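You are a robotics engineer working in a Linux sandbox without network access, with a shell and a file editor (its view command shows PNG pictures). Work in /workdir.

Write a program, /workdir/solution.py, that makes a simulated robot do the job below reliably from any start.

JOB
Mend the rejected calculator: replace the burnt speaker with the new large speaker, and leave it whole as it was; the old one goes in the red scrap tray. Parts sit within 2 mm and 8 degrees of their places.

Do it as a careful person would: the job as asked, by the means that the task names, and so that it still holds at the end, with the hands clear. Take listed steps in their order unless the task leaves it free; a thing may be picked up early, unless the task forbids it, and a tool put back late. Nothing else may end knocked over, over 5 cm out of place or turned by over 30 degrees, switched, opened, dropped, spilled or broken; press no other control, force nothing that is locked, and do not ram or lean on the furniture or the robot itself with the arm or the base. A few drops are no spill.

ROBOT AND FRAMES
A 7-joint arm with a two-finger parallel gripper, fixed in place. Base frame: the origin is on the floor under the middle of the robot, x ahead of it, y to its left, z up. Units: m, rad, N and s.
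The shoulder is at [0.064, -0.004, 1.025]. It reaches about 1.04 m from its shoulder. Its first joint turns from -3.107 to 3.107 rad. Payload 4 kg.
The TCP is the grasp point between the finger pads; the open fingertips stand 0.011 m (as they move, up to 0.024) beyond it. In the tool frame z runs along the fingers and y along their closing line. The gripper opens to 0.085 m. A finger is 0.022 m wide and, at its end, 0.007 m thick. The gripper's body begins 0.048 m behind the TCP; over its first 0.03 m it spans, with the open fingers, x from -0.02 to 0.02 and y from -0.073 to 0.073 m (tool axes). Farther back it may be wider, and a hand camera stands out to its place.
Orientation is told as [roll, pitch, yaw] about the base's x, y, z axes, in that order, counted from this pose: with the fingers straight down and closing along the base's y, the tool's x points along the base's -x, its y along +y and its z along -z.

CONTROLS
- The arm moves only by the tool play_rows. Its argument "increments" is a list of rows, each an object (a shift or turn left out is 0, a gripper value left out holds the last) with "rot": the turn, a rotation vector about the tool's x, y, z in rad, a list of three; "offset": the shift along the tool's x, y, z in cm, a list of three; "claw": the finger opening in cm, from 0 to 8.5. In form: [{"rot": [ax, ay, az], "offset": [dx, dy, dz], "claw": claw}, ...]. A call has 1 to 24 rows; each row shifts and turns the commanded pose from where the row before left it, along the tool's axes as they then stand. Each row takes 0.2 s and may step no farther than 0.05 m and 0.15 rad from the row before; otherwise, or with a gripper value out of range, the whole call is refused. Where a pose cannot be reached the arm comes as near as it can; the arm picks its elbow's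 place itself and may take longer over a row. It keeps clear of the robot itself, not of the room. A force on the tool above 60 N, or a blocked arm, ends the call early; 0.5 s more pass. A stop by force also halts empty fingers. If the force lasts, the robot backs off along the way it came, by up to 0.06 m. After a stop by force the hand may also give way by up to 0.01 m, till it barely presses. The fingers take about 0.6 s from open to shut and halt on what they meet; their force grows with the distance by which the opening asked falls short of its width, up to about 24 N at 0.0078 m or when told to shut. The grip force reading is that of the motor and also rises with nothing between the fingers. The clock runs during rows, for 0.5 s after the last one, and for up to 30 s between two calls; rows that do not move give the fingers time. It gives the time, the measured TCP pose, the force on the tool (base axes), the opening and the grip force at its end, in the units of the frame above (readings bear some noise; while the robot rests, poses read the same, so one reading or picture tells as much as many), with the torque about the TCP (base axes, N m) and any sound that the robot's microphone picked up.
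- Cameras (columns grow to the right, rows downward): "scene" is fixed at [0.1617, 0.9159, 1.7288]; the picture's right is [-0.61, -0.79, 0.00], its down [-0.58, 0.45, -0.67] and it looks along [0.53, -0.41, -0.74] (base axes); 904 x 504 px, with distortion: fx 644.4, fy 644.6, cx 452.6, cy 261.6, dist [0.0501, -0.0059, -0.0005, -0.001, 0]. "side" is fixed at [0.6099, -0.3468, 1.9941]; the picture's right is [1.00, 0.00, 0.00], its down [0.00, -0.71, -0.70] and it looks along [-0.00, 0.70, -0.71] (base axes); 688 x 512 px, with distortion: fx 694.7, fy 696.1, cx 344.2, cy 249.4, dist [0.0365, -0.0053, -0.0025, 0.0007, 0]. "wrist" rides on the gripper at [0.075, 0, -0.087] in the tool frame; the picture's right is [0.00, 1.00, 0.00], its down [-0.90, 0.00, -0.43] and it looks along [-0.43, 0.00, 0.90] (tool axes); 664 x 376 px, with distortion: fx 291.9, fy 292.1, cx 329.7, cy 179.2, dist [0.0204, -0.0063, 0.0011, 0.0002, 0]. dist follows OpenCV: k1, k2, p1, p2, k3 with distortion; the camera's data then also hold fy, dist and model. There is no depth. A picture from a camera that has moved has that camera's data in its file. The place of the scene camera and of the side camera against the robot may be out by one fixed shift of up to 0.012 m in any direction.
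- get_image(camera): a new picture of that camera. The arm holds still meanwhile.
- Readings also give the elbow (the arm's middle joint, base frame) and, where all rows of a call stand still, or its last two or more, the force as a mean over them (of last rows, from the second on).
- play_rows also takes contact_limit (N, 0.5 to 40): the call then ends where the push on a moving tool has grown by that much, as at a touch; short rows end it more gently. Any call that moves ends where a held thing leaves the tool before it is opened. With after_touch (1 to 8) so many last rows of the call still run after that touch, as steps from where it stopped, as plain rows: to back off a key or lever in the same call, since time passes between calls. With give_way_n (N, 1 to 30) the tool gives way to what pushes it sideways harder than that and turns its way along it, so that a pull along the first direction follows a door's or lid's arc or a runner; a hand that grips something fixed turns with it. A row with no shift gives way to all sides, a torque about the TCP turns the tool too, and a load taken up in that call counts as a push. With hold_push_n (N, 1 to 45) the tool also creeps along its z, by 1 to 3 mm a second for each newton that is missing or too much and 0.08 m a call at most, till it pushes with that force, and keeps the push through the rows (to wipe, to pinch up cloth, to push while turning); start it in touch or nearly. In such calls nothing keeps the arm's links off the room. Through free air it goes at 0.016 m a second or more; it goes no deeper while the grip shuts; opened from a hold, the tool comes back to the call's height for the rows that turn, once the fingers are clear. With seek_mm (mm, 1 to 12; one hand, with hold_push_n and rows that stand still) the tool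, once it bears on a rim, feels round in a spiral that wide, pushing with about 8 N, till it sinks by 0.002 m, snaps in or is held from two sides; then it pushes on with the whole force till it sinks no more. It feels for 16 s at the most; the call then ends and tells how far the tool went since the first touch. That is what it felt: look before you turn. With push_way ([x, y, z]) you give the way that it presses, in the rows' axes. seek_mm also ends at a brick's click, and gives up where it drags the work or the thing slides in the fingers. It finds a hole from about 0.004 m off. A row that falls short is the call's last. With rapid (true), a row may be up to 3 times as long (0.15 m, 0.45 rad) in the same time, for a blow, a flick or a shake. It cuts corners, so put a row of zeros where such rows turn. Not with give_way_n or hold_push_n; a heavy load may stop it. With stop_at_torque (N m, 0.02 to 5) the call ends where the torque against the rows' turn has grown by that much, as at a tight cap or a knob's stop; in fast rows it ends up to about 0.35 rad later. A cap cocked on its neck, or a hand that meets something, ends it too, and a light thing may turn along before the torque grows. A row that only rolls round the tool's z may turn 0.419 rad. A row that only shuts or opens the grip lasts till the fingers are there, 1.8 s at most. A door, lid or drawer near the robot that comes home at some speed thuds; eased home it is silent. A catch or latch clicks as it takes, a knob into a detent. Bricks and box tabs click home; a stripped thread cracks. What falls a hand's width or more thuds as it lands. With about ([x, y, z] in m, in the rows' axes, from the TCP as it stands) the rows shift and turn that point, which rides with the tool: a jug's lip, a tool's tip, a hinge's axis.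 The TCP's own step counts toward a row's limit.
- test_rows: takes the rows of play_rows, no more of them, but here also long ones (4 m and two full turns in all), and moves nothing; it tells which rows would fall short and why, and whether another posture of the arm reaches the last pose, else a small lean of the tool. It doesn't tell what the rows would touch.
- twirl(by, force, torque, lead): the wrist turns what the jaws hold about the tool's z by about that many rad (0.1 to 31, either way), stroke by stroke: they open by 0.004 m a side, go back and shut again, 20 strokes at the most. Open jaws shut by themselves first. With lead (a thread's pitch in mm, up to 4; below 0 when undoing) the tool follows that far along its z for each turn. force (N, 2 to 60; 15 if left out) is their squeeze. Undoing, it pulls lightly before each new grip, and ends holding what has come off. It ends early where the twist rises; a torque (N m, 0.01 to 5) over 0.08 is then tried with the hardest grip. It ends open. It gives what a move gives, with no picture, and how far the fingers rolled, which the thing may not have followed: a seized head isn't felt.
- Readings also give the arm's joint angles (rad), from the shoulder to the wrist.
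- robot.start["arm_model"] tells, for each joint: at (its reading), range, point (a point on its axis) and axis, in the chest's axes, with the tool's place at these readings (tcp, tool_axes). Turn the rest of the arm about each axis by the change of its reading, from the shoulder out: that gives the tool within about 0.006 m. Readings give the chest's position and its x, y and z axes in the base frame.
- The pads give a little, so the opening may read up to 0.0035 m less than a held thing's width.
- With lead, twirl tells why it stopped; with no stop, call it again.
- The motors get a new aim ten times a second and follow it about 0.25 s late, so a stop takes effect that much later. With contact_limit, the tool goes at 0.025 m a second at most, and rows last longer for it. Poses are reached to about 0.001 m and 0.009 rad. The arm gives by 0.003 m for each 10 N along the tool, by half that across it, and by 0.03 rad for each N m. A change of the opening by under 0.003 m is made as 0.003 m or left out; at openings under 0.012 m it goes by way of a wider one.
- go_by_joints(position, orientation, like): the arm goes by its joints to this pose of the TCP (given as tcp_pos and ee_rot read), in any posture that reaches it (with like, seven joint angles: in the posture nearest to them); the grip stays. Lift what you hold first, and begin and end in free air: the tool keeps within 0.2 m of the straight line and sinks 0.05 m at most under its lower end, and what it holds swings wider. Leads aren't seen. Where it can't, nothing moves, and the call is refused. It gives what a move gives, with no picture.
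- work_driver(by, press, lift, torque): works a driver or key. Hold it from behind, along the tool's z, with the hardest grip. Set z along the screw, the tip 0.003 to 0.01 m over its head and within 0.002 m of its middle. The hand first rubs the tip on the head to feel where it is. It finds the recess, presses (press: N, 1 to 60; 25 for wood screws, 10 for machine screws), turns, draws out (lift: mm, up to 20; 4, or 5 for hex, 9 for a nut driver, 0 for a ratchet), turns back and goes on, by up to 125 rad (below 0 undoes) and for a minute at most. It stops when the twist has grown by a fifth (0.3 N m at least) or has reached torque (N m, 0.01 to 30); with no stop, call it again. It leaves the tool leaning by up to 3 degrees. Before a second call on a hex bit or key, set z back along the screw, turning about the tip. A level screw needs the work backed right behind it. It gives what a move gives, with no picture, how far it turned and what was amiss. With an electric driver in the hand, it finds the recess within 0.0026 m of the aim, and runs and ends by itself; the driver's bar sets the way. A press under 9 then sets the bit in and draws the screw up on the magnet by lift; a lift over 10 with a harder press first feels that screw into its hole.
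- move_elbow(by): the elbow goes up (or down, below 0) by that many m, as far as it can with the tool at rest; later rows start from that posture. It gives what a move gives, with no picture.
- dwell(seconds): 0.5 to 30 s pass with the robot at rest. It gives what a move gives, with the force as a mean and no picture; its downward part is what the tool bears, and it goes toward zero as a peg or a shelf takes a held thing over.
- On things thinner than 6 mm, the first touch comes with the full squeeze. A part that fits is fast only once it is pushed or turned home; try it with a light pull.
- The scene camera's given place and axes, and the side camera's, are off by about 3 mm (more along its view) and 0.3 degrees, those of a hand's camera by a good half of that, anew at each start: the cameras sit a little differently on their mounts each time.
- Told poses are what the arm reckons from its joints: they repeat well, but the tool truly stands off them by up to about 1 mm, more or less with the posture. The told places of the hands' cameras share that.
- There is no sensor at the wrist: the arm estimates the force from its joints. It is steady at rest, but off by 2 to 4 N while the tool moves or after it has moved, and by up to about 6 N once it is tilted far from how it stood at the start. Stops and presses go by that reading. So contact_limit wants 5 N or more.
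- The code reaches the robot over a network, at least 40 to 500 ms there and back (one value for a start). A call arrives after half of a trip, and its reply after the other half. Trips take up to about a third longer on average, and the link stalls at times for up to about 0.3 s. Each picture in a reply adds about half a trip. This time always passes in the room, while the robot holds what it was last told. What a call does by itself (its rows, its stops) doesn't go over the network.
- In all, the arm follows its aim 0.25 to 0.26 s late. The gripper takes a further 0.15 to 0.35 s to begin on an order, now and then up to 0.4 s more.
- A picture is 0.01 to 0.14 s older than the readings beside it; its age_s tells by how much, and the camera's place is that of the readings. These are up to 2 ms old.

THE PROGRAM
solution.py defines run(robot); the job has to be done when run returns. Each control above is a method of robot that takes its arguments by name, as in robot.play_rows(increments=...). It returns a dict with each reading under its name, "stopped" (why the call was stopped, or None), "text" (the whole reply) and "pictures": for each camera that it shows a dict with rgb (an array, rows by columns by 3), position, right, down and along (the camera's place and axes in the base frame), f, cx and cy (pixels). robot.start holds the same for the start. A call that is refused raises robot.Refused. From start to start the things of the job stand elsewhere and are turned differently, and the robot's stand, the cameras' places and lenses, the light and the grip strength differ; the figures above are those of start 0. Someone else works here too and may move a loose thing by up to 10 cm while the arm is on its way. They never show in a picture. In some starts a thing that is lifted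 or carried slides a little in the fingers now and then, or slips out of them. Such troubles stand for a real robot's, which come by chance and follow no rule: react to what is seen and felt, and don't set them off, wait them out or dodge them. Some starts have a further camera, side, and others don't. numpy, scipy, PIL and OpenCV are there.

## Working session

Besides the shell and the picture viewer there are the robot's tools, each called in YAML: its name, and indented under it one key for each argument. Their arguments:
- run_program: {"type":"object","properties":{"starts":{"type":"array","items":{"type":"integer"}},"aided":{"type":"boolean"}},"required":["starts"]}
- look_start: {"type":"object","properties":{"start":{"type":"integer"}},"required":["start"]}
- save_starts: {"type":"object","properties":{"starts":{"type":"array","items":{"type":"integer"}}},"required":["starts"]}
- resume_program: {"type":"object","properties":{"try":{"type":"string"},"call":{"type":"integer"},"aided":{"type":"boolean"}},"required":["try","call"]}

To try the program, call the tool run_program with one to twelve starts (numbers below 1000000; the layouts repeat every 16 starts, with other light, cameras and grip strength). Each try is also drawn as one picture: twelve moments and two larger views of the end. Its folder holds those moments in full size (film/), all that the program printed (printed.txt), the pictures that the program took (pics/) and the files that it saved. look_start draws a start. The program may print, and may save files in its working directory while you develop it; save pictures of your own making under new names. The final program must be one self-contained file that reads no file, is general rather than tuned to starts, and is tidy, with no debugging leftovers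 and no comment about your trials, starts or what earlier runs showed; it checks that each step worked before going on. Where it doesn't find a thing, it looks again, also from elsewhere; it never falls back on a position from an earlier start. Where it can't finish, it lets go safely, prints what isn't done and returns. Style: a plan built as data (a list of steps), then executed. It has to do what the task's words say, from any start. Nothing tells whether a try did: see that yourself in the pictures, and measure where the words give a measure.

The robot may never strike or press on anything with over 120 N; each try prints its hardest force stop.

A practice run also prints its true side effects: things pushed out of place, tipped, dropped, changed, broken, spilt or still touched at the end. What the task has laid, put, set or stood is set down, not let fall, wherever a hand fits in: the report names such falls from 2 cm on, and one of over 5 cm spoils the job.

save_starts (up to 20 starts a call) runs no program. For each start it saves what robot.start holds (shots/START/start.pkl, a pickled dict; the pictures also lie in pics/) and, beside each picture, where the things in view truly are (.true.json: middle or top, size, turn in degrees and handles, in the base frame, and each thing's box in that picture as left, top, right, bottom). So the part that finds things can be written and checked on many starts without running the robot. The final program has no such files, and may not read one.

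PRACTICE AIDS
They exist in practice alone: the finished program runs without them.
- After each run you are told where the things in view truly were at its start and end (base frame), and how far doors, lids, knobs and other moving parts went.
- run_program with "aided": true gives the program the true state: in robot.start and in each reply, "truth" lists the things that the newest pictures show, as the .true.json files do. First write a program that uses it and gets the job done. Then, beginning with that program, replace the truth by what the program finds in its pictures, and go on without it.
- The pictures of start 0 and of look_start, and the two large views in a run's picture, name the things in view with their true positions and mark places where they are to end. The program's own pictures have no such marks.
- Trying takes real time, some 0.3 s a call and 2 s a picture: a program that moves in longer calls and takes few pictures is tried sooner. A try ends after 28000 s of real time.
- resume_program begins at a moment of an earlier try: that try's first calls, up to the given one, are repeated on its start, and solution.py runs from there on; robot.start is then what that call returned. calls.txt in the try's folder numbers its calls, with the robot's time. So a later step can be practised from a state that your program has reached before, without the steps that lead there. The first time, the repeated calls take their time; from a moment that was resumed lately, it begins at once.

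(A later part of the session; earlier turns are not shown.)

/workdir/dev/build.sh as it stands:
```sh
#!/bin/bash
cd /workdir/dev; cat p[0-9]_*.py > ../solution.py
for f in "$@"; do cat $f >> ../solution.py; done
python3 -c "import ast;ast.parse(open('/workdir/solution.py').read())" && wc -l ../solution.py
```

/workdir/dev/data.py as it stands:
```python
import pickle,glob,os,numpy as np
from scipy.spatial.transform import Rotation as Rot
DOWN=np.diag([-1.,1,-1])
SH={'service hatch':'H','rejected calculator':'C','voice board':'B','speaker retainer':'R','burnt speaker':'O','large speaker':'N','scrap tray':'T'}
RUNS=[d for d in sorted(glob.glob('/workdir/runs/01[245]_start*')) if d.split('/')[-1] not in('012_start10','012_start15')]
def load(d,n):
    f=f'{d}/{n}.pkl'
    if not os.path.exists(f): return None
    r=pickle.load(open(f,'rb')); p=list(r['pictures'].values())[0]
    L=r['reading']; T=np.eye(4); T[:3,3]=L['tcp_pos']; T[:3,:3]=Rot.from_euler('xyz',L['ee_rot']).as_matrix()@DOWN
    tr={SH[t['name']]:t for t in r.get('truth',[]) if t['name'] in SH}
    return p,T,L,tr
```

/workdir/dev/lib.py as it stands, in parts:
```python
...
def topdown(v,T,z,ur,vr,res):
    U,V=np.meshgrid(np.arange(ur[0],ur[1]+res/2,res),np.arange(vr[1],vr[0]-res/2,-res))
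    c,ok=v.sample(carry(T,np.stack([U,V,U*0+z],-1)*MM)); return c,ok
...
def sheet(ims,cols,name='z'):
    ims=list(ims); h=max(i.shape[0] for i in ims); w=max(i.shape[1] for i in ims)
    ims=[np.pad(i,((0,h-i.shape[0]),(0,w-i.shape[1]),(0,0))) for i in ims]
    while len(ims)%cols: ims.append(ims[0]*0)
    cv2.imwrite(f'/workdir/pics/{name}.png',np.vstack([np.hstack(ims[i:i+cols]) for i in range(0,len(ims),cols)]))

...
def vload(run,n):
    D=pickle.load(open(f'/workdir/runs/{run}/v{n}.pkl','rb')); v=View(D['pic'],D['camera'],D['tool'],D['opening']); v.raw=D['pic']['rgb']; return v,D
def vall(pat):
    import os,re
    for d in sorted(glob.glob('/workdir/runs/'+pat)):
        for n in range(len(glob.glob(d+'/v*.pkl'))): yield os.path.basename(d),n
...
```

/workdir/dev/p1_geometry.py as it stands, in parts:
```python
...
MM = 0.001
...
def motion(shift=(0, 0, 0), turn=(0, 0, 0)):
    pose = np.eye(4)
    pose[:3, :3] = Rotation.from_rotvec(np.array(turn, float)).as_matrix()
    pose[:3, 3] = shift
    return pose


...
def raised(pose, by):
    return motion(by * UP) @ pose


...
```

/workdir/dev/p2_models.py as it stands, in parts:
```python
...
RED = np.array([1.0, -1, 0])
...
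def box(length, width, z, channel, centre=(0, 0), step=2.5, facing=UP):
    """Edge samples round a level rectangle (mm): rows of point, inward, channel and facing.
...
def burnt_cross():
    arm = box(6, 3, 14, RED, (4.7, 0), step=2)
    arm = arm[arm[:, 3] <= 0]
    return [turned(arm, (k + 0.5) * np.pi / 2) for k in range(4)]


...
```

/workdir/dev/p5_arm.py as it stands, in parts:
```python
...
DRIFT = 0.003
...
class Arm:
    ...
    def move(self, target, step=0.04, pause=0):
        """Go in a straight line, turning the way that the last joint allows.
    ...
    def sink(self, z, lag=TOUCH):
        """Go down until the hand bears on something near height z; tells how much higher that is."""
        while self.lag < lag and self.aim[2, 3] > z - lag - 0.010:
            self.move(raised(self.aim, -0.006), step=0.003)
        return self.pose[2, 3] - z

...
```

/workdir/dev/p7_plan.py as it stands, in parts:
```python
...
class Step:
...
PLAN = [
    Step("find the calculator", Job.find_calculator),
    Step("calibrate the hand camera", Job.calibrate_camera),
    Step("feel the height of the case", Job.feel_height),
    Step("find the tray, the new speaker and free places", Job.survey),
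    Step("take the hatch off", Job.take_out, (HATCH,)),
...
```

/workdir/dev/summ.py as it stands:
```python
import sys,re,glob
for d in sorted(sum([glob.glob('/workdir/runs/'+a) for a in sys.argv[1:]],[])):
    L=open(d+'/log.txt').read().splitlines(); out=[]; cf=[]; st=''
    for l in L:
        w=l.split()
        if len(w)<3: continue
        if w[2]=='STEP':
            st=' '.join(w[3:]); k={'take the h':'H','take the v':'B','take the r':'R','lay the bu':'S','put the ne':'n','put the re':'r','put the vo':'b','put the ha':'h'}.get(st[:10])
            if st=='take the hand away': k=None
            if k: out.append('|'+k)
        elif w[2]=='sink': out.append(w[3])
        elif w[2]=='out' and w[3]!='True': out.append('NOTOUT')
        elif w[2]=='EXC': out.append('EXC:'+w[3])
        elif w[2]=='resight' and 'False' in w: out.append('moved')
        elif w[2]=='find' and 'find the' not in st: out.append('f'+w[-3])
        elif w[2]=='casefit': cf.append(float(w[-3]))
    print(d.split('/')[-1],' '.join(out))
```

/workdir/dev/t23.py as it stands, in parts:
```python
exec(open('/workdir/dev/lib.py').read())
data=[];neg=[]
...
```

View /workdir/pics/z.png

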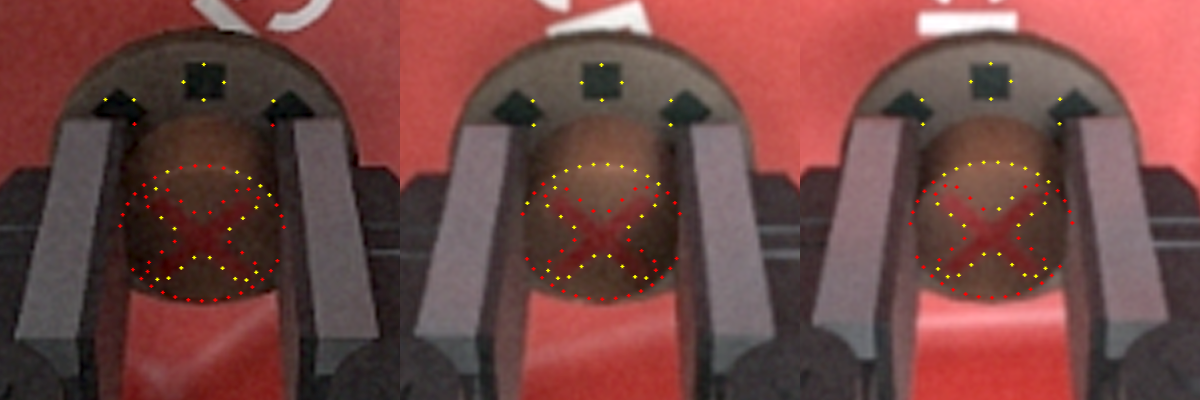

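```bash
cd /workdir; python3 - <<'EOF'
s=open('dev/p2_models.py').read()
s=s.replace("arm = box(6, 3, 14, RED, (4.7, 0), step=2)","arm = box(6, 2.4, 14.3, 1.7 * RED, (4.6, 0), step=2)")
open('dev/p2_models.py','w').write(s)
s=open('dev/p5_arm.py').read()
s=s.replace("self.move(raised(self.aim, -0.006), step=0.003)","self.move(raised(self.aim, -0.004), step=0.002)")
open('dev/p5_arm.py','w').write(s)
EOF
dev/build.sh harness.py
```

```text
1229 ../solution.py
```

run_program:
  starts: [110,111,112,113,114,115,116,117,118,119,120,121]

```text
start 110: the program ran to its end; ended at 264 s after 214 calls; force stops 0; side effects: none; picture: runs/020_start110/film.png
truly, at the start (base frame, m): large speaker middle [0.497, 0.345, 0.767], turned 161.0 degrees; service hatch middle [0.498, 0.485, 0.804], turned -45.0 degrees; red scrap tray top [0.623, 0.314, 0.764], turned -79.0 degrees
truly, at the end (base frame, m): large speaker middle [0.498, 0.486, 0.777], turned -135.0 degrees; service hatch middle [0.498, 0.485, 0.804], turned -45.0 degrees; burnt speaker middle [0.622, 0.314, 0.771], turned -45.0 degrees; red scrap tray top [0.623, 0.314, 0.764], turned -79.0 degrees; rejected calculator middle [0.498, 0.485, 0.783], turned -45.0 degrees; scrap tray middle [0.623, 0.314, 0.772], turned -79.0 degrees; marker pen middle [0.679, 0.608, 0.769], turned -39.0 degrees; hand brush middle [0.735, 0.453, 0.799], turned -42.0 degrees; cross screwdriver middle [0.728, 0.658, 0.775], turned -49.0 degrees; pliers middle [0.781, 0.708, 0.768], turned -37.0 degrees; desk fan vanes middle [0.536, 0.878, 1.025], turned to 0.0 degrees (shut 0.0, open 180.0); desk fan speed dial middle [0.508, 0.873, 0.807], turned to 0.0 degrees (shut 0.0, open 120.0); desk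 fan middle [0.577, 0.885, 0.959], turned -80.0 degrees
truly, parts that move: desk fan vanes turns from 0 (shut) to 180 (open) degrees: 0 at the start, 0 to 0 on the way, 0 at the end; desk fan speed dial turns from 0 (shut) to 120 (open) degrees: 0 at the start, 0 to 0 on the way, 0 at the end
The calculator has its new speaker and is whole again; the burnt one is in the scrap tray.
calls 214 pics 50 t 264 cpu 10

start 111: the program ran to its end; ended at 262 s after 243 calls; force stops 0; side effects: none; picture: runs/020_start111/film.png
truly, at the start (base frame, m): large speaker middle [0.383, 0.451, 0.767], turned 50.0 degrees; service hatch middle [0.463, 0.52, 0.804], turned -45.0 degrees; red scrap tray top [0.537, 0.359, 0.764], turned -45.0 degrees
truly, at the end (base frame, m): large speaker middle [0.462, 0.521, 0.777], turned 135.0 degrees; service hatch middle [0.463, 0.52, 0.804], turned -45.0 degrees; burnt speaker middle [0.537, 0.36, 0.771], turned -45.0 degrees; red scrap tray top [0.537, 0.359, 0.764], turned -45.0 degrees; rejected calculator middle [0.463, 0.52, 0.783], turned -45.0 degrees; scrap tray middle [0.537, 0.359, 0.772], turned -45.0 degrees; marker pen middle [0.643, 0.644, 0.769], turned -39.0 degrees; hand brush middle [0.7, 0.488, 0.799], turned -42.0 degrees; cross screwdriver middle [0.693, 0.693, 0.775], turned -49.0 degrees; pliers middle [0.745, 0.743, 0.768], turned -37.0 degrees; desk fan vanes middle [0.501, 0.913, 1.025], turned to 0.0 degrees (shut 0.0, open 180.0); desk fan speed dial middle [0.473, 0.908, 0.807], turned to 0.0 degrees (shut 0.0, open 120.0); desk fan middle [0.542, 0.92, 0.959], turned -80.0 degrees
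truly, parts that move: desk fan vanes turns from 0 (shut) to 180 (open) degrees: 0 at the start, 0 to 0 on the way, 0 at the end; desk fan speed dial turns from 0 (shut) to 120 (open) degrees: 0 at the start, 0 to 0 on the way, 0 at the end; top drawer unit drawer slides from 0 (shut) to 455 (open) mm: 0 at the start, 0 to 0 on the way, 0 at the end
find the calculator: it found no way there; nothing moved
put the new speaker in: the new speaker does not sit in its place
The calculator has its new speaker and is whole again; the burnt one is in the scrap tray.
calls 242 pics 54 t 262 cpu 10

start 112: the program ran to its end; ended at 267 s after 233 calls; force stops 0; side effects: none; picture: runs/020_start112/film.png
truly, at the start (base frame, m): large speaker middle [0.501, 0.382, 0.767], turned -126.0 degrees; service hatch middle [0.463, 0.52, 0.804], turned -45.0 degrees; red scrap tray top [0.643, 0.385, 0.764], turned -67.0 degrees
truly, at the end (base frame, m): large speaker middle [0.463, 0.521, 0.777], turned -132.0 degrees; service hatch middle [0.463, 0.52, 0.804], turned -45.0 degrees; burnt speaker middle [0.643, 0.385, 0.771], turned -45.0 degrees; red scrap tray top [0.644, 0.385, 0.764], turned -67.0 degrees; rejected calculator middle [0.463, 0.52, 0.783], turned -45.0 degrees; marker pen middle [0.643, 0.644, 0.769], turned -39.0 degrees; scrap tray middle [0.644, 0.385, 0.772], turned -67.0 degrees; hand brush middle [0.7, 0.488, 0.799], turned -42.0 degrees; cross screwdriver middle [0.693, 0.693, 0.775], turned -49.0 degrees; pliers middle [0.745, 0.743, 0.768], turned -37.0 degrees; desk fan vanes middle [0.501, 0.913, 1.025], turned to 0.0 degrees (shut 0.0, open 180.0); desk fan speed dial middle [0.473, 0.908, 0.807], turned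 to 0.0 degrees (shut 0.0, open 120.0); desk fan middle [0.542, 0.92, 0.959], turned -80.0 degrees
truly, parts that move: desk fan vanes turns from 0 (shut) to 180 (open) degrees: 0 at the start, 0 to 0 on the way, 0 at the end; desk fan speed dial turns from 0 (shut) to 120 (open) degrees: 0 at the start, 0 to 0 on the way, 0 at the end; top drawer unit drawer slides from 0 (shut) to 455 (open) mm: 0 at the start, 0 to 0 on the way, 0 at the end
put the new speaker in: the new speaker does not sit in its place
The calculator has its new speaker and is whole again; the burnt one is in the scrap tray.
calls 233 pics 54 t 267 cpu 9

start 113: the program ran to its end; ended at 299 s after 267 calls; force stops 0; side effects: none; picture: runs/020_start113/film.png
truly, at the start (base frame, m): large speaker middle [0.623, 0.212, 0.767], turned -28.0 degrees; service hatch middle [0.534, 0.379, 0.804], turned -45.0 degrees; red scrap tray top [0.718, 0.144, 0.764], turned -72.0 degrees
truly, at the end (base frame, m): large speaker middle [0.533, 0.378, 0.777], turned -46.0 degrees; service hatch middle [0.533, 0.379, 0.804], turned -45.0 degrees; burnt speaker middle [0.717, 0.144, 0.771], turned -45.0 degrees; red scrap tray top [0.718, 0.144, 0.764], turned -72.0 degrees; rejected calculator middle [0.533, 0.379, 0.783], turned -45.0 degrees; marker pen middle [0.714, 0.502, 0.769], turned -39.0 degrees; hand brush middle [0.771, 0.347, 0.799], turned -42.0 degrees; cross screwdriver middle [0.763, 0.552, 0.775], turned -49.0 degrees; scrap tray middle [0.718, 0.144, 0.772], turned -72.0 degrees; pliers middle [0.816, 0.602, 0.768], turned -37.0 degrees; desk fan vanes middle [0.572, 0.772, 1.025], turned to 0.0 degrees (shut 0.0, open 180.0); desk fan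 speed dial middle [0.544, 0.767, 0.807], turned to 0.0 degrees (shut 0.0, open 120.0); desk fan middle [0.613, 0.779, 0.959], turned -80.0 degrees
truly, parts that move: desk fan vanes turns from 0 (shut) to 180 (open) degrees: 0 at the start, 0 to 0 on the way, 0 at the end; desk fan speed dial turns from 0 (shut) to 120 (open) degrees: 0 at the start, 0 to 0 on the way, 0 at the end; top drawer unit drawer slides from 0 (shut) to 455 (open) mm: 0 at the start, 0 to 0 on the way, 0 at the end
put the new speaker in: the new speaker does not sit in its place
put the new speaker in: the new speaker does not sit in its place
put the hatch back: the hatch did not latch
The calculator has its new speaker and is whole again; the burnt one is in the scrap tray.
calls 267 pics 63 t 299 cpu 9

start 114: the program ran to its end; ended at 226 s after 211 calls; force stops 0; side effects: none; picture: runs/020_start114/film.png
truly, at the start (base frame, m): large speaker middle [0.486, 0.338, 0.767], turned 91.0 degrees; service hatch middle [0.428, 0.484, 0.804], turned -45.0 degrees; red scrap tray top [0.597, 0.293, 0.764], turned -54.0 degrees; rejected calculator middle [0.428, 0.484, 0.783], turned -45.0 degrees; scrap tray middle [0.597, 0.293, 0.772], turned -54.0 degrees; hand brush middle [0.665, 0.452, 0.799], turned -42.0 degrees
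truly, at the end (base frame, m): large speaker middle [0.428, 0.485, 0.777], turned 90.0 degrees; service hatch middle [0.428, 0.485, 0.804], turned -45.0 degrees; burnt speaker middle [0.596, 0.295, 0.771], turned -45.0 degrees; red scrap tray top [0.598, 0.293, 0.764], turned -54.0 degrees; rejected calculator middle [0.428, 0.485, 0.783], turned -45.0 degrees; marker pen middle [0.608, 0.608, 0.769], turned -39.0 degrees; hand brush middle [0.665, 0.452, 0.799], turned -42.0 degrees; scrap tray middle [0.598, 0.293, 0.772], turned -54.0 degrees; cross screwdriver middle [0.658, 0.658, 0.775], turned -49.0 degrees; pliers middle [0.71, 0.708, 0.768], turned -37.0 degrees; desk fan vanes middle [0.466, 0.877, 1.025], turned to 0.0 degrees (shut 0.0, open 180.0); desk fan speed dial middle [0.438, 0.873, 0.807], turned to 0.0 degrees (shut 0.0, open 120.0); desk fan middle [0.507, 0.885, 0.959], turned -80.0 degrees
truly, parts that move: desk fan vanes turns from 0 (shut) to 180 (open) degrees: 0 at the start, 0 to 0 on the way, 0 at the end; desk fan speed dial turns from 0 (shut) to 120 (open) degrees: 0 at the start, 0 to 0 on the way, 0 at the end; top drawer unit drawer slides from 0 (shut) to 455 (open) mm: 0 at the start, 0 to 0 on the way, 0 at the end
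The calculator has its new speaker and is whole again; the burnt one is in the scrap tray.
calls 211 pics 49 t 226 cpu 10

start 115: the program ran to its end; ended at 307 s after 281 calls; force stops 0; side effects: none; picture: runs/020_start115/film.png
truly, at the start (base frame, m): large speaker middle [0.562, 0.314, 0.767], turned 135.0 degrees; service hatch middle [0.498, 0.485, 0.804], turned -45.0 degrees; red scrap tray top [0.709, 0.288, 0.764], turned -33.0 degrees
truly, at the end (base frame, m): large speaker middle [0.498, 0.485, 0.777], turned -135.0 degrees; service hatch middle [0.498, 0.485, 0.804], turned -45.0 degrees; burnt speaker middle [0.707, 0.289, 0.771], turned -35.0 degrees; red scrap tray top [0.709, 0.288, 0.764], turned -33.0 degrees; rejected calculator middle [0.498, 0.485, 0.783], turned -45.0 degrees; marker pen middle [0.679, 0.608, 0.769], turned -39.0 degrees; hand brush middle [0.735, 0.453, 0.799], turned -42.0 degrees; cross screwdriver middle [0.728, 0.658, 0.775], turned -49.0 degrees; scrap tray middle [0.709, 0.288, 0.772], turned -33.0 degrees; pliers middle [0.781, 0.708, 0.768], turned -37.0 degrees; desk fan vanes middle [0.536, 0.878, 1.025], turned to 0.0 degrees (shut 0.0, open 180.0); desk fan speed dial middle [0.508, 0.873, 0.807], turned to 0.0 degrees (shut 0.0, open 120.0); desk fan middle [0.577, 0.885, 0.959], turned -80.0 degrees
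truly, parts that move: desk fan vanes turns from 0 (shut) to 180 (open) degrees: 0 at the start, 0 to 0 on the way, 0 at the end; desk fan speed dial turns from 0 (shut) to 120 (open) degrees: 0 at the start, 0 to 0 on the way, 0 at the end; top drawer unit drawer slides from 0 (shut) to 455 (open) mm: 0 at the start, 0 to 0 on the way, 0 at the end
put the new speaker in: the new speaker does not sit in its place
put the new speaker in: the new speaker does not sit in its place
put the new speaker in: the new speaker does not sit in its place
The calculator has its new speaker and is whole again; the burnt one is in the scrap tray.
calls 281 pics 69 t 306 cpu 10

start 116: the program ran to its end; ended at 358 s after 252 calls; force stops 0; side effects: none; picture: runs/020_start116/film.png
truly, at the start (base frame, m): large speaker middle [0.539, 0.33, 0.767], turned 27.0 degrees; service hatch middle [0.463, 0.52, 0.804], turned -45.0 degrees; red scrap tray top [0.614, 0.412, 0.764], turned -90.0 degrees; rejected calculator middle [0.463, 0.52, 0.783], turned -45.0 degrees; scrap tray middle [0.614, 0.412, 0.772], turned -90.0 degrees
truly, at the end (base frame, m): large speaker middle [0.464, 0.521, 0.777], turned 91.0 degrees; service hatch middle [0.463, 0.52, 0.804], turned -45.0 degrees; burnt speaker middle [0.613, 0.411, 0.771], turned -45.0 degrees; red scrap tray top [0.615, 0.412, 0.764], turned -90.0 degrees; rejected calculator middle [0.463, 0.52, 0.783], turned -45.0 degrees; scrap tray middle [0.615, 0.412, 0.772], turned -90.0 degrees; marker pen middle [0.643, 0.643, 0.769], turned -39.0 degrees; hand brush middle [0.7, 0.488, 0.799], turned -42.0 degrees; cross screwdriver middle [0.693, 0.693, 0.775], turned -49.0 degrees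; pliers middle [0.746, 0.743, 0.768], turned -37.0 degrees; desk fan vanes middle [0.501, 0.913, 1.025], turned to 0.0 degrees (shut 0.0, open 180.0); desk fan speed dial middle [0.473, 0.908, 0.807], turned to 0.0 degrees (shut 0.0, open 120.0); desk fan middle [0.542, 0.92, 0.959], turned -80.0 degrees
truly, parts that move: desk fan vanes turns from 0 (shut) to 180 (open) degrees: 0 at the start, 0 to 0 on the way, 0 at the end; desk fan speed dial turns from 0 (shut) to 120 (open) degrees: 0 at the start, 0 to 0 on the way, 0 at the end; top drawer unit drawer slides from 0 (shut) to 455 (open) mm: 0 at the start, 0 to 0 on the way, 0 at the end
put the new speaker in: the new speaker does not sit in its place
put the new speaker in: the new speaker does not sit in its place
The calculator has its new speaker and is whole again; the burnt one is in the scrap tray.
calls 252 pics 59 t 358 cpu 10

start 117: the program ran to its end; ended at 277 s after 231 calls; force stops 0; side effects: none; picture: runs/020_start117/film.png
truly, at the start (base frame, m): large speaker middle [0.434, 0.295, 0.767], turned 1.0 degrees; service hatch middle [0.392, 0.449, 0.804], turned -45.0 degrees; red scrap tray top [0.567, 0.235, 0.764], turned -27.0 degrees; scrap tray middle [0.567, 0.235, 0.772], turned -27.0 degrees
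truly, at the end (base frame, m): large speaker middle [0.391, 0.449, 0.777], turned 0.0 degrees; speaker retainer middle [0.324, 0.544, 0.765], turned -136.0 degrees; voice board middle [0.179, 0.587, 0.765], turned -135.0 degrees; service hatch middle [0.238, 0.533, 0.768], turned -135.0 degrees; red scrap tray top [0.567, 0.235, 0.764], turned -27.0 degrees; rejected calculator middle [0.392, 0.449, 0.783], turned -45.0 degrees; marker pen middle [0.573, 0.573, 0.769], turned -39.0 degrees; desk fan vanes middle [0.43, 0.842, 1.025], turned to 0.0 degrees (shut 0.0, open 180.0); desk fan speed dial middle [0.402, 0.837, 0.807], turned to 0.0 degrees (shut 0.0, open 120.0); desk fan middle [0.471, 0.85, 0.959], turned -80.0 degrees; cross screwdriver middle [0.622, 0.622, 0.775], turned -49.0 degrees; red reject bin middle [0.07, 0.778, 0.822], turned -45.0 degrees; hand brush middle [0.629, 0.417, 0.799], turned -42.0 degrees; pliers middle [0.675, 0.672, 0.768], turned -37.0 degrees; scrap tray middle [0.567, 0.235, 0.772], turned -27.0 degrees
truly, parts that move: desk fan vanes turns from 0 (shut) to 180 (open) degrees: 0 at the start, 0 to 0 on the way, 0 at the end; desk fan speed dial turns from 0 (shut) to 120 (open) degrees: 0 at the start, 0 to 0 on the way, 0 at the end; top drawer unit drawer slides from 0 (shut) to 455 (open) mm: 0 at the start, 0 to 0 on the way, 0 at the end
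take the retainer out: the retainer slipped out of the fingers
put the new speaker in: the new speaker does not sit in its place
put the retainer back: the retainer slipped out of the fingers
put the retainer back: the fingers met something over the retainer
put the retainer back: the fingers met something over the retainer
put the retainer back: the fingers met something over the retainer
put the retainer back: the fingers met something over the retainer
put the retainer back: the fingers met something over the retainer
put the retainer back: the fingers met something over the retainer
put the retainer back: the fingers met something over the retainer
Stopped, because every attempt failed. Not done: put the retainer back; put the voice board back; put the hatch back; take the hand away.
calls 231 pics 60 t 277 cpu 10

start 118: the program ran to its end; ended at 314 s after 291 calls; force stops 0; side effects: none; picture: runs/020_start118/film.png
truly, at the start (base frame, m): large speaker middle [0.52, 0.276, 0.767], turned -174.0 degrees; service hatch middle [0.463, 0.449, 0.804], turned -45.0 degrees; red scrap tray top [0.63, 0.329, 0.764], turned -173.0 degrees; scrap tray middle [0.63, 0.329, 0.772], turned -173.0 degrees
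truly, at the end (base frame, m): large speaker middle [0.463, 0.45, 0.777], turned -135.0 degrees; service hatch middle [0.463, 0.45, 0.804], turned -45.0 degrees; burnt speaker middle [0.629, 0.329, 0.771], turned -45.0 degrees; red scrap tray top [0.63, 0.329, 0.764], turned -173.0 degrees; rejected calculator middle [0.463, 0.45, 0.783], turned -45.0 degrees; scrap tray middle [0.63, 0.329, 0.772], turned -173.0 degrees; marker pen middle [0.643, 0.573, 0.769], turned -39.0 degrees; hand brush middle [0.7, 0.417, 0.799], turned -42.0 degrees; cross screwdriver middle [0.693, 0.623, 0.775], turned -49.0 degrees; pliers middle [0.745, 0.672, 0.768], turned -37.0 degrees; desk fan vanes middle [0.501, 0.842, 1.025], turned to 0.0 degrees (shut 0.0, open 180.0); desk fan speed dial middle [0.473, 0.837, 0.807], turned to 0.0 degrees (shut 0.0, open 120.0); desk fan middle [0.542, 0.85, 0.959], turned -80.0 degrees
truly, parts that move: desk fan vanes turns from 0 (shut) to 180 (open) degrees: 0 at the start, 0 to 0 on the way, 0 at the end; desk fan speed dial turns from 0 (shut) to 120 (open) degrees: 0 at the start, 0 to 0 on the way, 0 at the end
put the new speaker in: the new speaker does not sit in its place
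put the new speaker in: the new speaker does not sit in its place
put the new speaker in: the new speaker does not sit in its place
put the hatch back: the hatch did not latch
The calculator has its new speaker and is whole again; the burnt one is in the scrap tray.
calls 291 pics 69 t 314 cpu 12

start 119: the program ran to its end; ended at 307 s after 277 calls; force stops 0; side effects: none; picture: runs/020_start119/film.png
truly, at the start (base frame, m): large speaker middle [0.601, 0.352, 0.767], turned 114.0 degrees; service hatch middle [0.534, 0.52, 0.804], turned -45.0 degrees; red scrap tray top [0.703, 0.424, 0.764], turned -49.0 degrees; rejected calculator middle [0.534, 0.52, 0.783], turned -45.0 degrees; scrap tray middle [0.703, 0.424, 0.772], turned -49.0 degrees
truly, at the end (base frame, m): large speaker middle [0.533, 0.521, 0.777], turned 135.0 degrees; service hatch middle [0.533, 0.52, 0.804], turned -45.0 degrees; burnt speaker middle [0.703, 0.424, 0.771], turned -45.0 degrees; red scrap tray top [0.703, 0.424, 0.764], turned -49.0 degrees; rejected calculator middle [0.533, 0.52, 0.783], turned -45.0 degrees; scrap tray middle [0.703, 0.424, 0.772], turned -49.0 degrees; marker pen middle [0.714, 0.644, 0.769], turned -39.0 degrees; hand brush middle [0.771, 0.488, 0.799], turned -42.0 degrees; cross screwdriver middle [0.763, 0.693, 0.775], turned -49.0 degrees; pliers middle [0.816, 0.743, 0.768], turned -37.0 degrees; desk fan vanes middle [0.572, 0.913, 1.025], turned to 0.0 degrees (shut 0.0, open 180.0); desk fan speed dial middle [0.543, 0.908, 0.807], turned to 0.0 degrees (shut 0.0, open 120.0); desk fan middle [0.613, 0.92, 0.959], turned -80.0 degrees
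truly, parts that move: desk fan vanes turns from 0 (shut) to 180 (open) degrees: 0 at the start, 0 to 0 on the way, 0 at the end; desk fan speed dial turns from 0 (shut) to 120 (open) degrees: 0 at the start, 0 to 0 on the way, 0 at the end; top drawer unit drawer slides from 0 (shut) to 455 (open) mm: 0 at the start, 0 to 0 on the way, 0 at the end
put the new speaker in: the new speaker does not sit in its place
put the new speaker in: the new speaker does not sit in its place
put the new speaker in: the new speaker does not sit in its place
The calculator has its new speaker and is whole again; the burnt one is in the scrap tray.
calls 277 pics 68 t 307 cpu 14

start 120: the program ran to its end; ended at 257 s after 232 calls; force stops 0; side effects: none; picture: runs/020_start120/film.png
truly, at the start (base frame, m): large speaker middle [0.543, 0.316, 0.767], turned -105.0 degrees; service hatch middle [0.428, 0.414, 0.804], turned -45.0 degrees; red scrap tray top [0.62, 0.235, 0.764], turned -26.0 degrees; scrap tray middle [0.62, 0.235, 0.772], turned -26.0 degrees
truly, at the end (base frame, m): large speaker middle [0.427, 0.415, 0.777], turned -99.0 degrees; service hatch middle [0.427, 0.414, 0.804], turned -45.0 degrees; burnt speaker middle [0.618, 0.236, 0.771], turned -41.0 degrees; red scrap tray top [0.62, 0.235, 0.764], turned -26.0 degrees; rejected calculator middle [0.427, 0.414, 0.783], turned -45.0 degrees; marker pen middle [0.608, 0.538, 0.769], turned -39.0 degrees; hand brush middle [0.665, 0.382, 0.799], turned -42.0 degrees; scrap tray middle [0.62, 0.235, 0.772], turned -26.0 degrees; cross screwdriver middle [0.657, 0.587, 0.775], turned -49.0 degrees; pliers middle [0.71, 0.637, 0.768], turned -37.0 degrees; desk fan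 vanes middle [0.466, 0.807, 1.025], turned to 0.0 degrees (shut 0.0, open 180.0); desk fan speed dial middle [0.437, 0.802, 0.807], turned to 0.0 degrees (shut 0.0, open 120.0); desk fan middle [0.507, 0.814, 0.959], turned -80.0 degrees
truly, parts that move: desk fan vanes turns from 0 (shut) to 180 (open) degrees: 0 at the start, 0 to 0 on the way, 0 at the end; desk fan speed dial turns from 0 (shut) to 120 (open) degrees: 0 at the start, 0 to 0 on the way, 0 at the end
put the hatch back: the hatch did not latch
The calculator has its new speaker and is whole again; the burnt one is in the scrap tray.
calls 232 pics 55 t 257 cpu 8

start 121: the program ran to its end; ended at 245 s after 216 calls; force stops 0; side effects: none; picture: runs/020_start121/film.png
truly, at the start (base frame, m): large speaker middle [0.525, 0.362, 0.767], turned -32.0 degrees; service hatch middle [0.463, 0.52, 0.804], turned -45.0 degrees; red scrap tray top [0.641, 0.405, 0.764], turned -60.0 degrees
truly, at the end (base frame, m): large speaker middle [0.462, 0.521, 0.777], turned 0.0 degrees; service hatch middle [0.463, 0.52, 0.804], turned -45.0 degrees; burnt speaker middle [0.641, 0.406, 0.771], turned -44.0 degrees; red scrap tray top [0.641, 0.406, 0.764], turned -60.0 degrees; rejected calculator middle [0.463, 0.52, 0.783], turned -45.0 degrees; scrap tray middle [0.641, 0.406, 0.772], turned -60.0 degrees; marker pen middle [0.643, 0.644, 0.769], turned -39.0 degrees; hand brush middle [0.7, 0.488, 0.799], turned -42.0 degrees; cross screwdriver middle [0.693, 0.693, 0.775], turned -49.0 degrees; pliers middle [0.745, 0.743, 0.768], turned -37.0 degrees; desk fan vanes middle [0.501, 0.913, 1.025], turned to 0.0 degrees (shut 0.0, open 180.0); desk fan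 speed dial middle [0.473, 0.908, 0.807], turned to 0.0 degrees (shut 0.0, open 120.0); desk fan middle [0.542, 0.92, 0.959], turned -80.0 degrees
truly, parts that move: desk fan vanes turns from 0 (shut) to 180 (open) degrees: 0 at the start, 0 to 0 on the way, 0 at the end; desk fan speed dial turns from 0 (shut) to 120 (open) degrees: 0 at the start, 0 to 0 on the way, 0 at the end; top drawer unit drawer slides from 0 (shut) to 455 (open) mm: 0 at the start, 0 to 0 on the way, 0 at the end
The calculator has its new speaker and is whole again; the burnt one is in the scrap tray.
calls 216 pics 49 t 245 cpu 10
```

```bash
cd /workdir; python3 dev/summ.py '020*' | cut -c5-; for s in 111 113 115 118 119; do grep -B2 "EXC Retry the new speaker does not" runs/020_start$s/log.txt | grep -v "EXC\|--" | cut -c12-100; done; head -12 runs/020_start111/log.txt | cut -c1-150
```

```text
start110 1.1 |H -0.4 |B 1.1 f0.80 |R -0.5 |S 1.0 |n 0.0 |r 1.2 |b 1.0 |h 1.0
start111 EXC:Refused 0.3 |H -0.0 |B 0.7 |R 0.3 |S 0.7 |n 2.5 EXC:Retry -0.1 |r 9.9 9.6 1.2 |b 2.0 |h 1.2
start112 -1.3 |H 0.1 |B 3.5 |R -0.2 |S 1.1 |n 3.0 EXC:Retry 0.9 |r 1.2 |b 2.0 |h 0.9
start113 2.9 |H -0.0 |B 0.9 |R -0.6 |S 0.5 |n 2.8 EXC:Retry 1.8 EXC:Retry 0.7 |r 1.5 |b 0.8 |h 2.3 EXC:Retry 1.1
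start114 1.2 |H 0.2 |B -0.1 f0.79 |R -0.7 |S -0.4 |n -0.2 |r 1.6 |b f0.79 1.2 |h 1.0
start115 0.4 |H -0.2 |B 0.9 |R 1.4 |S 1.0 |n f0.84 moved 2.2 EXC:Retry 2.6 EXC:Retry 2.9 EXC:Retry 3.2 |r 1.6 |b 2.5 |h 1.1
start116 3.4 |H 0.1 |B 0.8 |R -0.6 |S 0.1 |n 2.8 EXC:Retry 3.0 EXC:Retry 1.8 |r 2.5 |b 1.1 |h 0.8
start117 1.9 |H 3.9 |B 0.7 f0.78 |R EXC:Dropped moved -0.3 |S 1.6 |n 2.5 EXC:Retry 2.4 |r EXC:Dropped f0.99 moved EXC:Retry EXC:Retry EXC:Retry EXC:Retry EXC:Retry EXC:Retry EXC:Retry
start118 -1.1 |H 0.3 |B 0.7 |R 0.0 |S 0.9 |n 2.6 EXC:Retry 2.9 EXC:Retry 2.9 EXC:Retry 3.2 |r 1.3 |b f0.80 1.8 |h 1.9 EXC:Retry 1.4
start119 -0.4 |H -0.1 |B 1.4 f0.78 |R 0.7 |S f0.80 moved 4.0 |n 2.6 EXC:Retry 2.6 EXC:Retry 2.6 EXC:Retry 0.0 |r f0.97 moved 1.5 |b f0.79 1.7 |h 1.3
start120 4.1 |H 0.0 |B 1.3 |R -0.6 |S 0.3 |n -0.4 |r 1.4 |b 1.0 |h 2.2 EXC:Retry 1.2
start121 0.8 |H -0.1 |B 0.6 f0.80 |R -0.3 |S 1.0 |n -0.2 |r 1.1 |b f0.80 2.0 |h 1.1
 casefit (-0.4,0.2,0.1 y-0.0 l0.0,0.0) m 0.90 s 0.66
 settle (-0.5,0.6,-29.3 y0.4 l0.8,5.2) m 0.97 s 0.60
 casefit (0.3,0.2,-0.1 y0.0 l-0.0,0.0) m 0.91 s 0.68
 settle (0.0,0.6,-29.4 y-0.3 l1.2,5.3) m 0.98 s 0.60
 casefit (0.0,0.2,0.2 y0.0 l-0.0,0.0) m 0.91 s 0.66
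 settle (-0.5,0.6,-29.1 y-0.3 l0.4,5.9) m 0.98 s 0.60
 casefit (0.0,0.3,0.2 y0.0 l0.0,0.0) m 0.90 s 0.67
 settle (0.0,1.1,-29.1 y0.6 l2.2,4.1) m 0.93 s 0.61
 casefit (-0.5,-0.0,0.1 y0.0 l0.0,0.0) m 0.90 s 0.66
 settle (-0.6,0.3,-29.0 y-11.8 l0.0,5.1) m 0.93 s 0.63
 casefit (-0.3,0.3,0.1 y-0.0 l0.0,-0.0) m 0.90 s 0.67
 settle (-2.1,1.8,-28.5 y-3.0 l2.9,5.7) m 0.93 s 0.60
 casefit (-0.7,0.4,0.4 y0.0 l0.0,-0.0) m 0.90 s 0.64
 settle (-0.8,0.7,-29.0 y-0.6 l1.2,5.4) m 0.96 s 0.60
 casefit (-0.5,0.4,0.1 y-0.0 l0.0,0.0) m 0.90 s 0.66
 settle (-0.6,0.9,-29.1 y-1.3 l2.7,4.3) m 0.95 s 0.60
 casefit (-0.5,0.6,0.3 y-0.0 l0.0,0.0) m 0.90 s 0.66
 settle (-0.5,1.4,-28.6 y-0.6 l3.3,4.2) m 0.95 s 0.62
 casefit (-0.3,0.4,0.2 y0.0 l-0.0,0.0) m 0.90 s 0.67
 settle (-1.1,0.6,-29.0 y-2.4 l0.4,5.8) m 0.95 s 0.60
 casefit (-0.1,0.5,0.3 y0.0 l-0.0,0.0) m 0.90 s 0.68
 settle (-0.2,0.9,-29.1 y-0.0 l1.3,5.1) m 0.95 s 0.60
 casefit (-0.1,0.5,0.4 y0.0 l0.0,0.0) m 0.90 s 0.66
 settle (-0.3,-0.0,-29.1 y0.6 l-1.2,5.1) m 0.94 s 0.60
  0    0.0 STEP find the calculator
  0    0.0  case? (464.4,520.5,801.2 y-45.0 l-0.0,-0.0) m 0.94 s 0.84
  0    0.0 EXC Refused it found no way there; nothing moved
  0    0.0  case? (464.4,520.5,801.2 y-45.0 l-0.0,-0.0) m 0.94 s 0.84
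  1    6.5    arm (464.6,520.0,975.9 y-44.9 l0.3,0.1) lag -0.3 F[-1.5  3.   1.2] op 85.1 q7 1.49  
  2    6.5    look wrist 0
  2    6.5  case? (463.7,519.0,797.8 y-45.0 l-0.0,0.0) m 0.99 s 0.92
  2    6.5 STEP calibrate the hand camera
  3   12.1    arm (-0.1,-0.2,45.0 y179.9 l0.1,0.2) lag -1.0 F[-0.8  1.8  1.1] op 85.1 q7 -1.42  
  4   12.9    arm (-0.1,-0.2,45.0 y179.9 l0.1,0.2) lag -1.0 F[-0.7  1.9  1.1] op 85.1 q7 -1.41  
  5   12.9    look wrist 1
  6   16.4    arm (0.0,-0.1,44.8 y-90.0 l0.0,0.0) lag -1.2 F[-0.4  2.4 -0.2] op 85.1 q7 0.04  
```

```bash
cd /workdir; awk '/STEP put the hatch/{f=1} f' runs/020_start113/log.txt | grep -v "   look" | sed -n '10,60p' | cut -c12-150;  awk '/STEP put the retainer/{f=1} f' runs/020_start117/log.txt | grep -v "   look" | sed -n '8,28p' | cut -c12-150
```

```text
   arm (-168.1,-49.2,-35.3 y-89.5 l0.2,0.1) lag 0.1 F[ 1.9 -0.9  1.5] op 12.1 q7 0.06  
   arm (-168.5,-49.8,17.2 y-89.5 l0.2,0.1) lag 0.3 F[ 2.6 -2.  -2.2] op 12.1 q7 0.03  
   arm (-0.3,0.9,16.5 y-0.0 l0.0,0.2) lag -0.4 F[ 1.5  1.4 -0.1] op 12.1 q7 1.64  
 infingers hatch (-1.0,-0.1,11.8 y-0.2 l-0.0,-0.1) m 0.94 held [-1.4 -0.  -4.7] [ 0.  -0.2 -0.1] 
 casefit (-0.2,-0.6,-0.0 y0.0 l-0.0,0.0) m 0.86 s 0.71
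   arm (0.5,-0.2,7.8 y0.4 l-0.0,0.2) lag -0.1 F[1.3 0.3 0.5] op 12.1 q7 1.66  
 infingers hatch (-0.6,-0.8,3.2 y0.2 l-0.0,-0.1) m 0.95 held [-1.3 -0.  -4.7] [ 0.  -0.2 -0.1] 
 casefit (-0.4,-0.4,0.1 y-0.0 l0.0,0.0) m 0.84 s 0.68
   arm (0.8,0.8,7.7 y0.4 l-0.0,0.2) lag -0.0 F[ 0.7 -0.2  0.8] op 12.1 q7 1.66  
   arm (0.9,0.7,3.6 y0.4 l-0.0,0.2) lag -0.1 F[-0.2  0.2  1.7] op 12.1 q7 1.66  
   arm (0.9,1.1,3.3 y0.4 l0.3,0.2) lag 3.6 F[-1.4 -1.3  5.4] op 12.1 q7 1.66  
   arm (1.0,1.5,3.0 y0.4 l0.7,0.2) lag 7.3 F[-2.6 -2.5 10.5] op 12.1 q7 1.66  
 sink 2.3
   arm (1.0,1.5,3.0 y0.4 l0.7,0.2) lag 10.3 F[-4.2 -3.8 14.9] op 12.1 q7 1.66  
   arm (1.1,1.6,2.8 y0.4 l0.8,0.2) lag 13.1 F[-5.3 -4.8 19.5] op 12.1 q7 1.66  
   arm (1.0,1.4,2.2 y0.4 l0.9,0.2) lag 15.5 F[-6.4 -6.1 22.6] op 12.1 q7 1.66  
   arm (1.0,1.5,2.1 y0.4 l0.9,0.2) lag 18.4 F[-7.6 -6.9 26.9] op 12.1 q7 1.66  
   arm (1.0,1.5,2.1 y0.4 l0.9,0.2) lag 21.4 F[-9.  -8.  31.6] op 12.1 q7 1.66  
   arm (1.0,1.5,2.1 y0.4 l0.9,0.2) lag 24.4 F[-10.3  -9.3  36. ] op 12.1 q7 1.66  
   arm (1.0,1.6,2.1 y0.4 l1.0,0.2) lag 27.4 F[-11.8 -10.5  40.4] op 12.1 q7 1.66  
   arm (0.6,0.6,2.5 y0.4 l-0.0,0.1) lag 0.9 F[1.3 0.1 1.9] op 12.1 q7 1.65  
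EXC Retry the hatch did not latch
   arm (0.6,0.2,17.0 y0.4 l-0.0,0.2) lag 0.1 F[ 0.8  1.7 -0.4] op 12.1 q7 1.65  
   arm (0.7,0.5,16.9 y0.4 l-0.0,0.2) lag -0.0 F[ 0.5  2.3 -0.9] op 12.1 q7 1.65  
 infingers hatch (-0.0,0.1,12.5 y0.2 l-0.0,-0.0) m 0.90 held [-1.2  0.2 -4.7] [ 0.  -0.2 -0.2] 
 casefit (-0.1,-0.4,0.3 y0.1 l0.0,0.0) m 0.86 s 0.71
   arm (1.2,-0.2,8.4 y0.4 l-0.0,0.2) lag 0.7 F[ 2.2 -0.7 -0.2] op 12.1 q7 1.65  
 infingers hatch (0.6,-0.6,3.4 y0.2 l0.0,-0.1) m 0.93 held [-1.2  0.2 -4.7] [ 0.  -0.2 -0.2] 
 casefit (0.0,-0.4,-0.0 y0.0 l0.0,0.0) m 0.85 s 0.68
   arm (0.2,0.1,7.9 y0.4 l-0.0,0.2) lag 0.2 F[ 2.9 -0.5 -0.8] op 12.1 q7 1.65  
   arm (0.3,0.3,3.1 y0.4 l-0.0,0.2) lag -0.7 F[ 2.3 -1.6 -0.5] op 12.1 q7 1.65  
   arm (0.3,0.5,2.0 y0.4 l-0.2,0.2) lag 2.2 F[ 2.3 -1.1  2.7] op 12.1 q7 1.65  
   arm (0.4,0.6,1.8 y0.4 l-0.1,0.1) lag 6.0 F[ 0.4 -2.5  9. ] op 12.1 q7 1.65  
 sink 1.1
   arm (0.4,0.7,1.7 y0.3 l0.1,0.1) lag 8.9 F[ 0.2 -3.3 13. ] op 12.1 q7 1.65  
   arm (0.7,0.5,0.5 y0.3 l0.1,0.1) lag 10.7 F[-1.3 -5.2 16.2] op 12.1 q7 1.65 snap 
   arm (0.7,0.5,0.5 y0.3 l0.1,0.1) lag 0.5 F[ 4.2 -0.1  1.1] op 12.1 q7 1.65  
   arm (0.2,-0.4,0.2 y0.4 l0.1,0.1) lag 0.2 F[3.5 0.4 0.6] op 22.8 q7 1.65  
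   arm (0.7,0.2,26.2 y0.3 l0.1,0.1) lag -0.6 F[ 2.5  0.5 -3.2] op 22.8 q7 1.65  
 casefit (-0.2,-0.5,-0.1 y0.0 l0.0,0.0) m 0.91 s 0.69
STEP take the hand away
   arm (0.6,-0.0,120.2 y0.3 l0.2,0.1) lag 0.2 F[ 2.3 -0.5 -2.1] op 22.8 q7 1.66  
 resight retainer True (-216.8,62.6,-40.0 y-90.2 l0.0,-0.0) 
   arm (-216.7,62.9,-38.0 y-90.0 l-0.2,-0.0) lag 0.2 F[-1.6 -0.5  1.3] op 38.9 q7 -0.32  
   arm (-216.7,62.9,-38.0 y-90.0 l-0.2,-0.0) lag 0.1 F[-1.7 -0.6  1. ] op 28.0 q7 -0.32  
   arm (-216.8,63.2,14.5 y-90.0 l-0.2,-0.0) lag 0.4 F[ 0.9  0.2 -0.4] op 28.0 q7 -0.34  
   arm (-77.7,23.1,15.3 y-31.8 l0.2,0.1) lag 0.0 F[ 0.4  0.4 -1. ] op 0.0 q7 0.80  stopped in row 8: the held thing left the tool; the comm
EXC Dropped the retainer slipped out of the fingers
   arm (-77.3,22.8,15.2 y-31.8 l0.2,0.0) lag -0.1 F[ 0.  -0.2 -1.9] op 38.9 q7 0.80  
   arm (-78.0,23.1,31.3 y-31.8 l0.2,0.0) lag 0.2 F[ 1.2 -0.6 -0.1] op 38.9 q7 0.79  
   arm (-77.1,22.3,31.4 y-31.8 l0.2,0.0) lag 0.3 F[ 1.   0.2 -0.5] op 38.9 q7 0.80  
 settle (-74.6,20.4,-0.0 y-25.2 l0.0,-0.0) m 0.14 s 1.00
 find (-115.8,18.9,-40.0 y89.2 l0.0,-0.0) m 0.99 s 1.00
 resight retainer False (-115.8,18.9,-40.0 y-90.8 l0.0,-0.0) 
   arm (-115.9,19.1,24.9 y-90.8 l0.1,-0.0) lag -0.1 F[-0.9  0.1 -1.1] op 38.9 q7 -0.18  
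 settle (-115.6,18.8,-40.0 y-90.8 l0.0,-0.0) m 0.99 s 1.00
 resight retainer True (-115.6,18.8,-40.0 y-90.8 l0.0,-0.0) 
   arm (-116.3,18.7,-16.0 y-90.8 l0.2,-0.3) lag 6.2 F[-1.5 -1.3  9.6] op 39.5 q7 -0.16  
 settle (-115.9,18.5,-40.0 y-90.9 l0.0,-0.0) m 0.99 s 1.00
 resight retainer True (-115.9,18.5,-40.0 y-90.9 l0.0,-0.0) 
   arm (-117.1,18.9,-16.8 y-91.1 l0.5,-1.3) lag 21.4 F[-7.2 -8.4 33. ] op 41.2 q7 -0.18  
EXC Retry the fingers met something over the retainer
   arm (-117.1,18.9,-16.8 y-91.2 l0.4,-1.4) lag 21.4 F[-7.1 -8.3 32.8] op 41.2 q7 -0.18  
```

```bash
cd /workdir; cat > dev/t25.py <<'EOF'
exec(open('/workdir/dev/lib.py').read())
def td(v,C,z,ur=(-120,120),vr=(-100,100),res=0.4):
    c,ok=topdown(v,C,z,ur,vr,res); im=(255*(np.clip(c,0,255)/255)**0.7)[:,:,::-1].astype(np.uint8).copy()
    for u in range(-120,121,10):
        x=int((u-ur[0])/res); cv2.line(im,(x,0),(x,12 if u%50 else 24),(0,255,255),1)
        cv2.line(im,(x,250),(x,256),(0,0,255),1)
    for w in range(-100,101,10):
        y=int((vr[1]-w)/res); cv2.line(im,(0,y),(12 if w%50 else 24,y),(0,255,255),1); cv2.line(im,(300,y),(306,y),(0,0,255),1)
    cv2.putText(im,f'z={z}',(40,45),0,0.7,(255,0,255),2); return im
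v,D=vload('020_start110',5); C=D['case']
A=[vload('020_start110',n) for _,n in vall('020_start110')]
w,E=[x for x in A if x[1]['step'].startswith('lay')][0]
u,F=vload('020_start110',4)
sheet([td(v,C,-17),td(v,C,-35),td(u,C,-17),td(w,C,0)],2)
EOF
python3 dev/t25.py
```

```text
(no output)
```

View /workdir/pics/z.png

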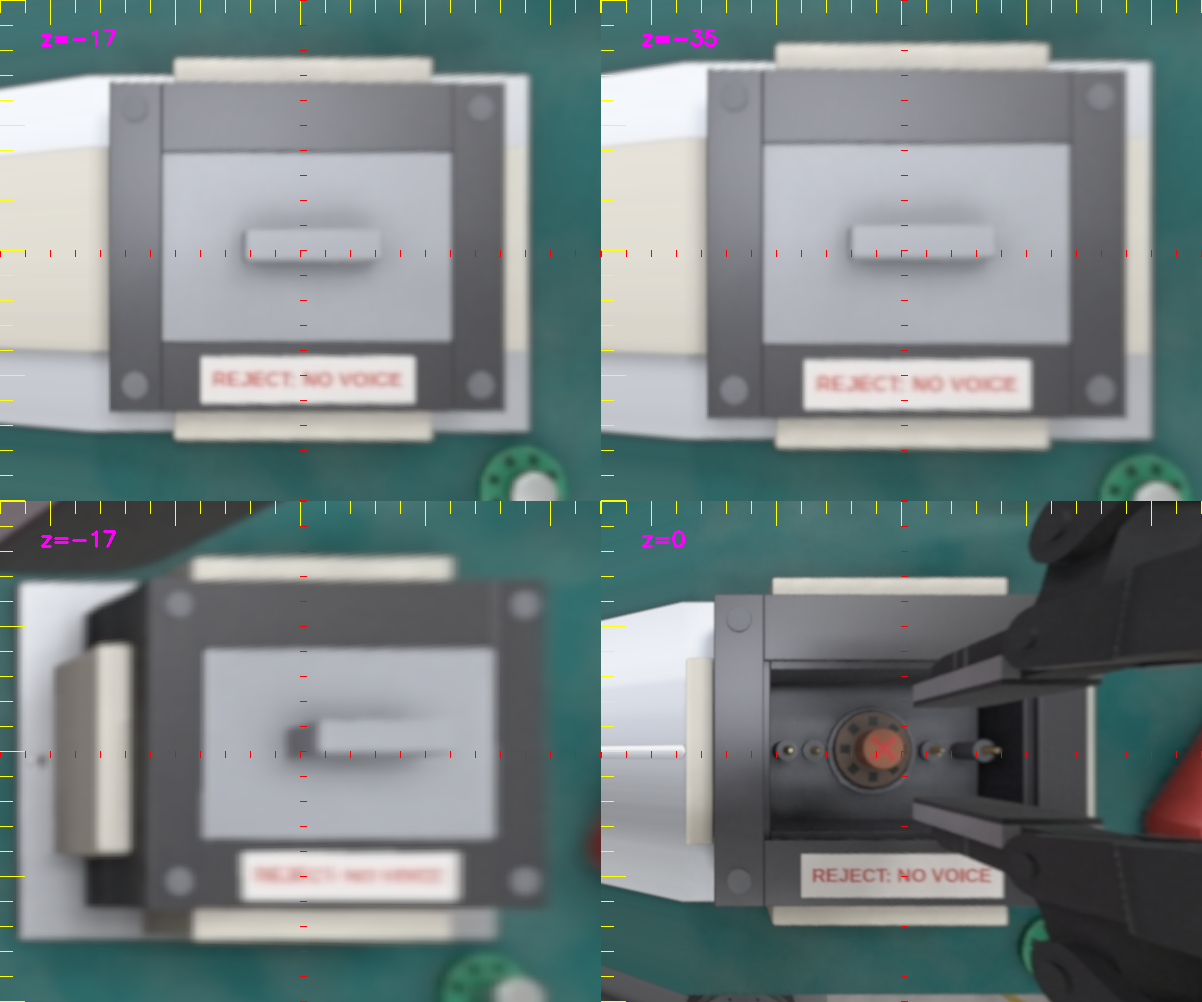

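```bash
cd /workdir; cat > dev/x_small.py <<'EOF'

def xs(self):
    arm=self.arm; C=self.case; rng=np.random.default_rng(1)
    global DRIFT; DRIFT=0
    base=raised(C,0.06); arm.move(base,pause=1)
    def rep(tag):
        e=(inv(C)@arm.pose)[:3,3]-(inv(C)@arm.aim)[:3,3]; return f'{tag}:{e[0]*1e3:+.1f},{e[1]*1e3:+.1f},{e[2]*1e3:+.1f}'
    seqs={'zero':[(0,0,0)]*3,'+y.3':[(0,.3,0)]*6,'-y.3':[(0,-.3,0)]*6,'+x.3':[(.3,0,0)]*6,'-x.3':[(-.3,0,0)]*6,'down2':[(0,0,-2)]*6,'up2':[(0,0,2)]*3,'down4':[(0,0,-4)]*3,
      'dn+y':[(0,.5,-2)]*3,'dn-y':[(0,-.5,-2)]*3,'dn+x':[(.5,0,-2)]*2,'dn-x':[(-.5,0,-2)]*2}
    for k,L in seqs.items():
        out=[]
        for d in L:
            arm.move(arm.aim@motion(np.array(d)*MM),step=0.002); out.append(rep('')[1:])
        print(k,' | '.join(out))
PLAN[2:]=[Step('x',xs)]
SAVE=False
EOF
dev/build.sh harness.py x_small.py
```

```text
1245 ../solution.py
```

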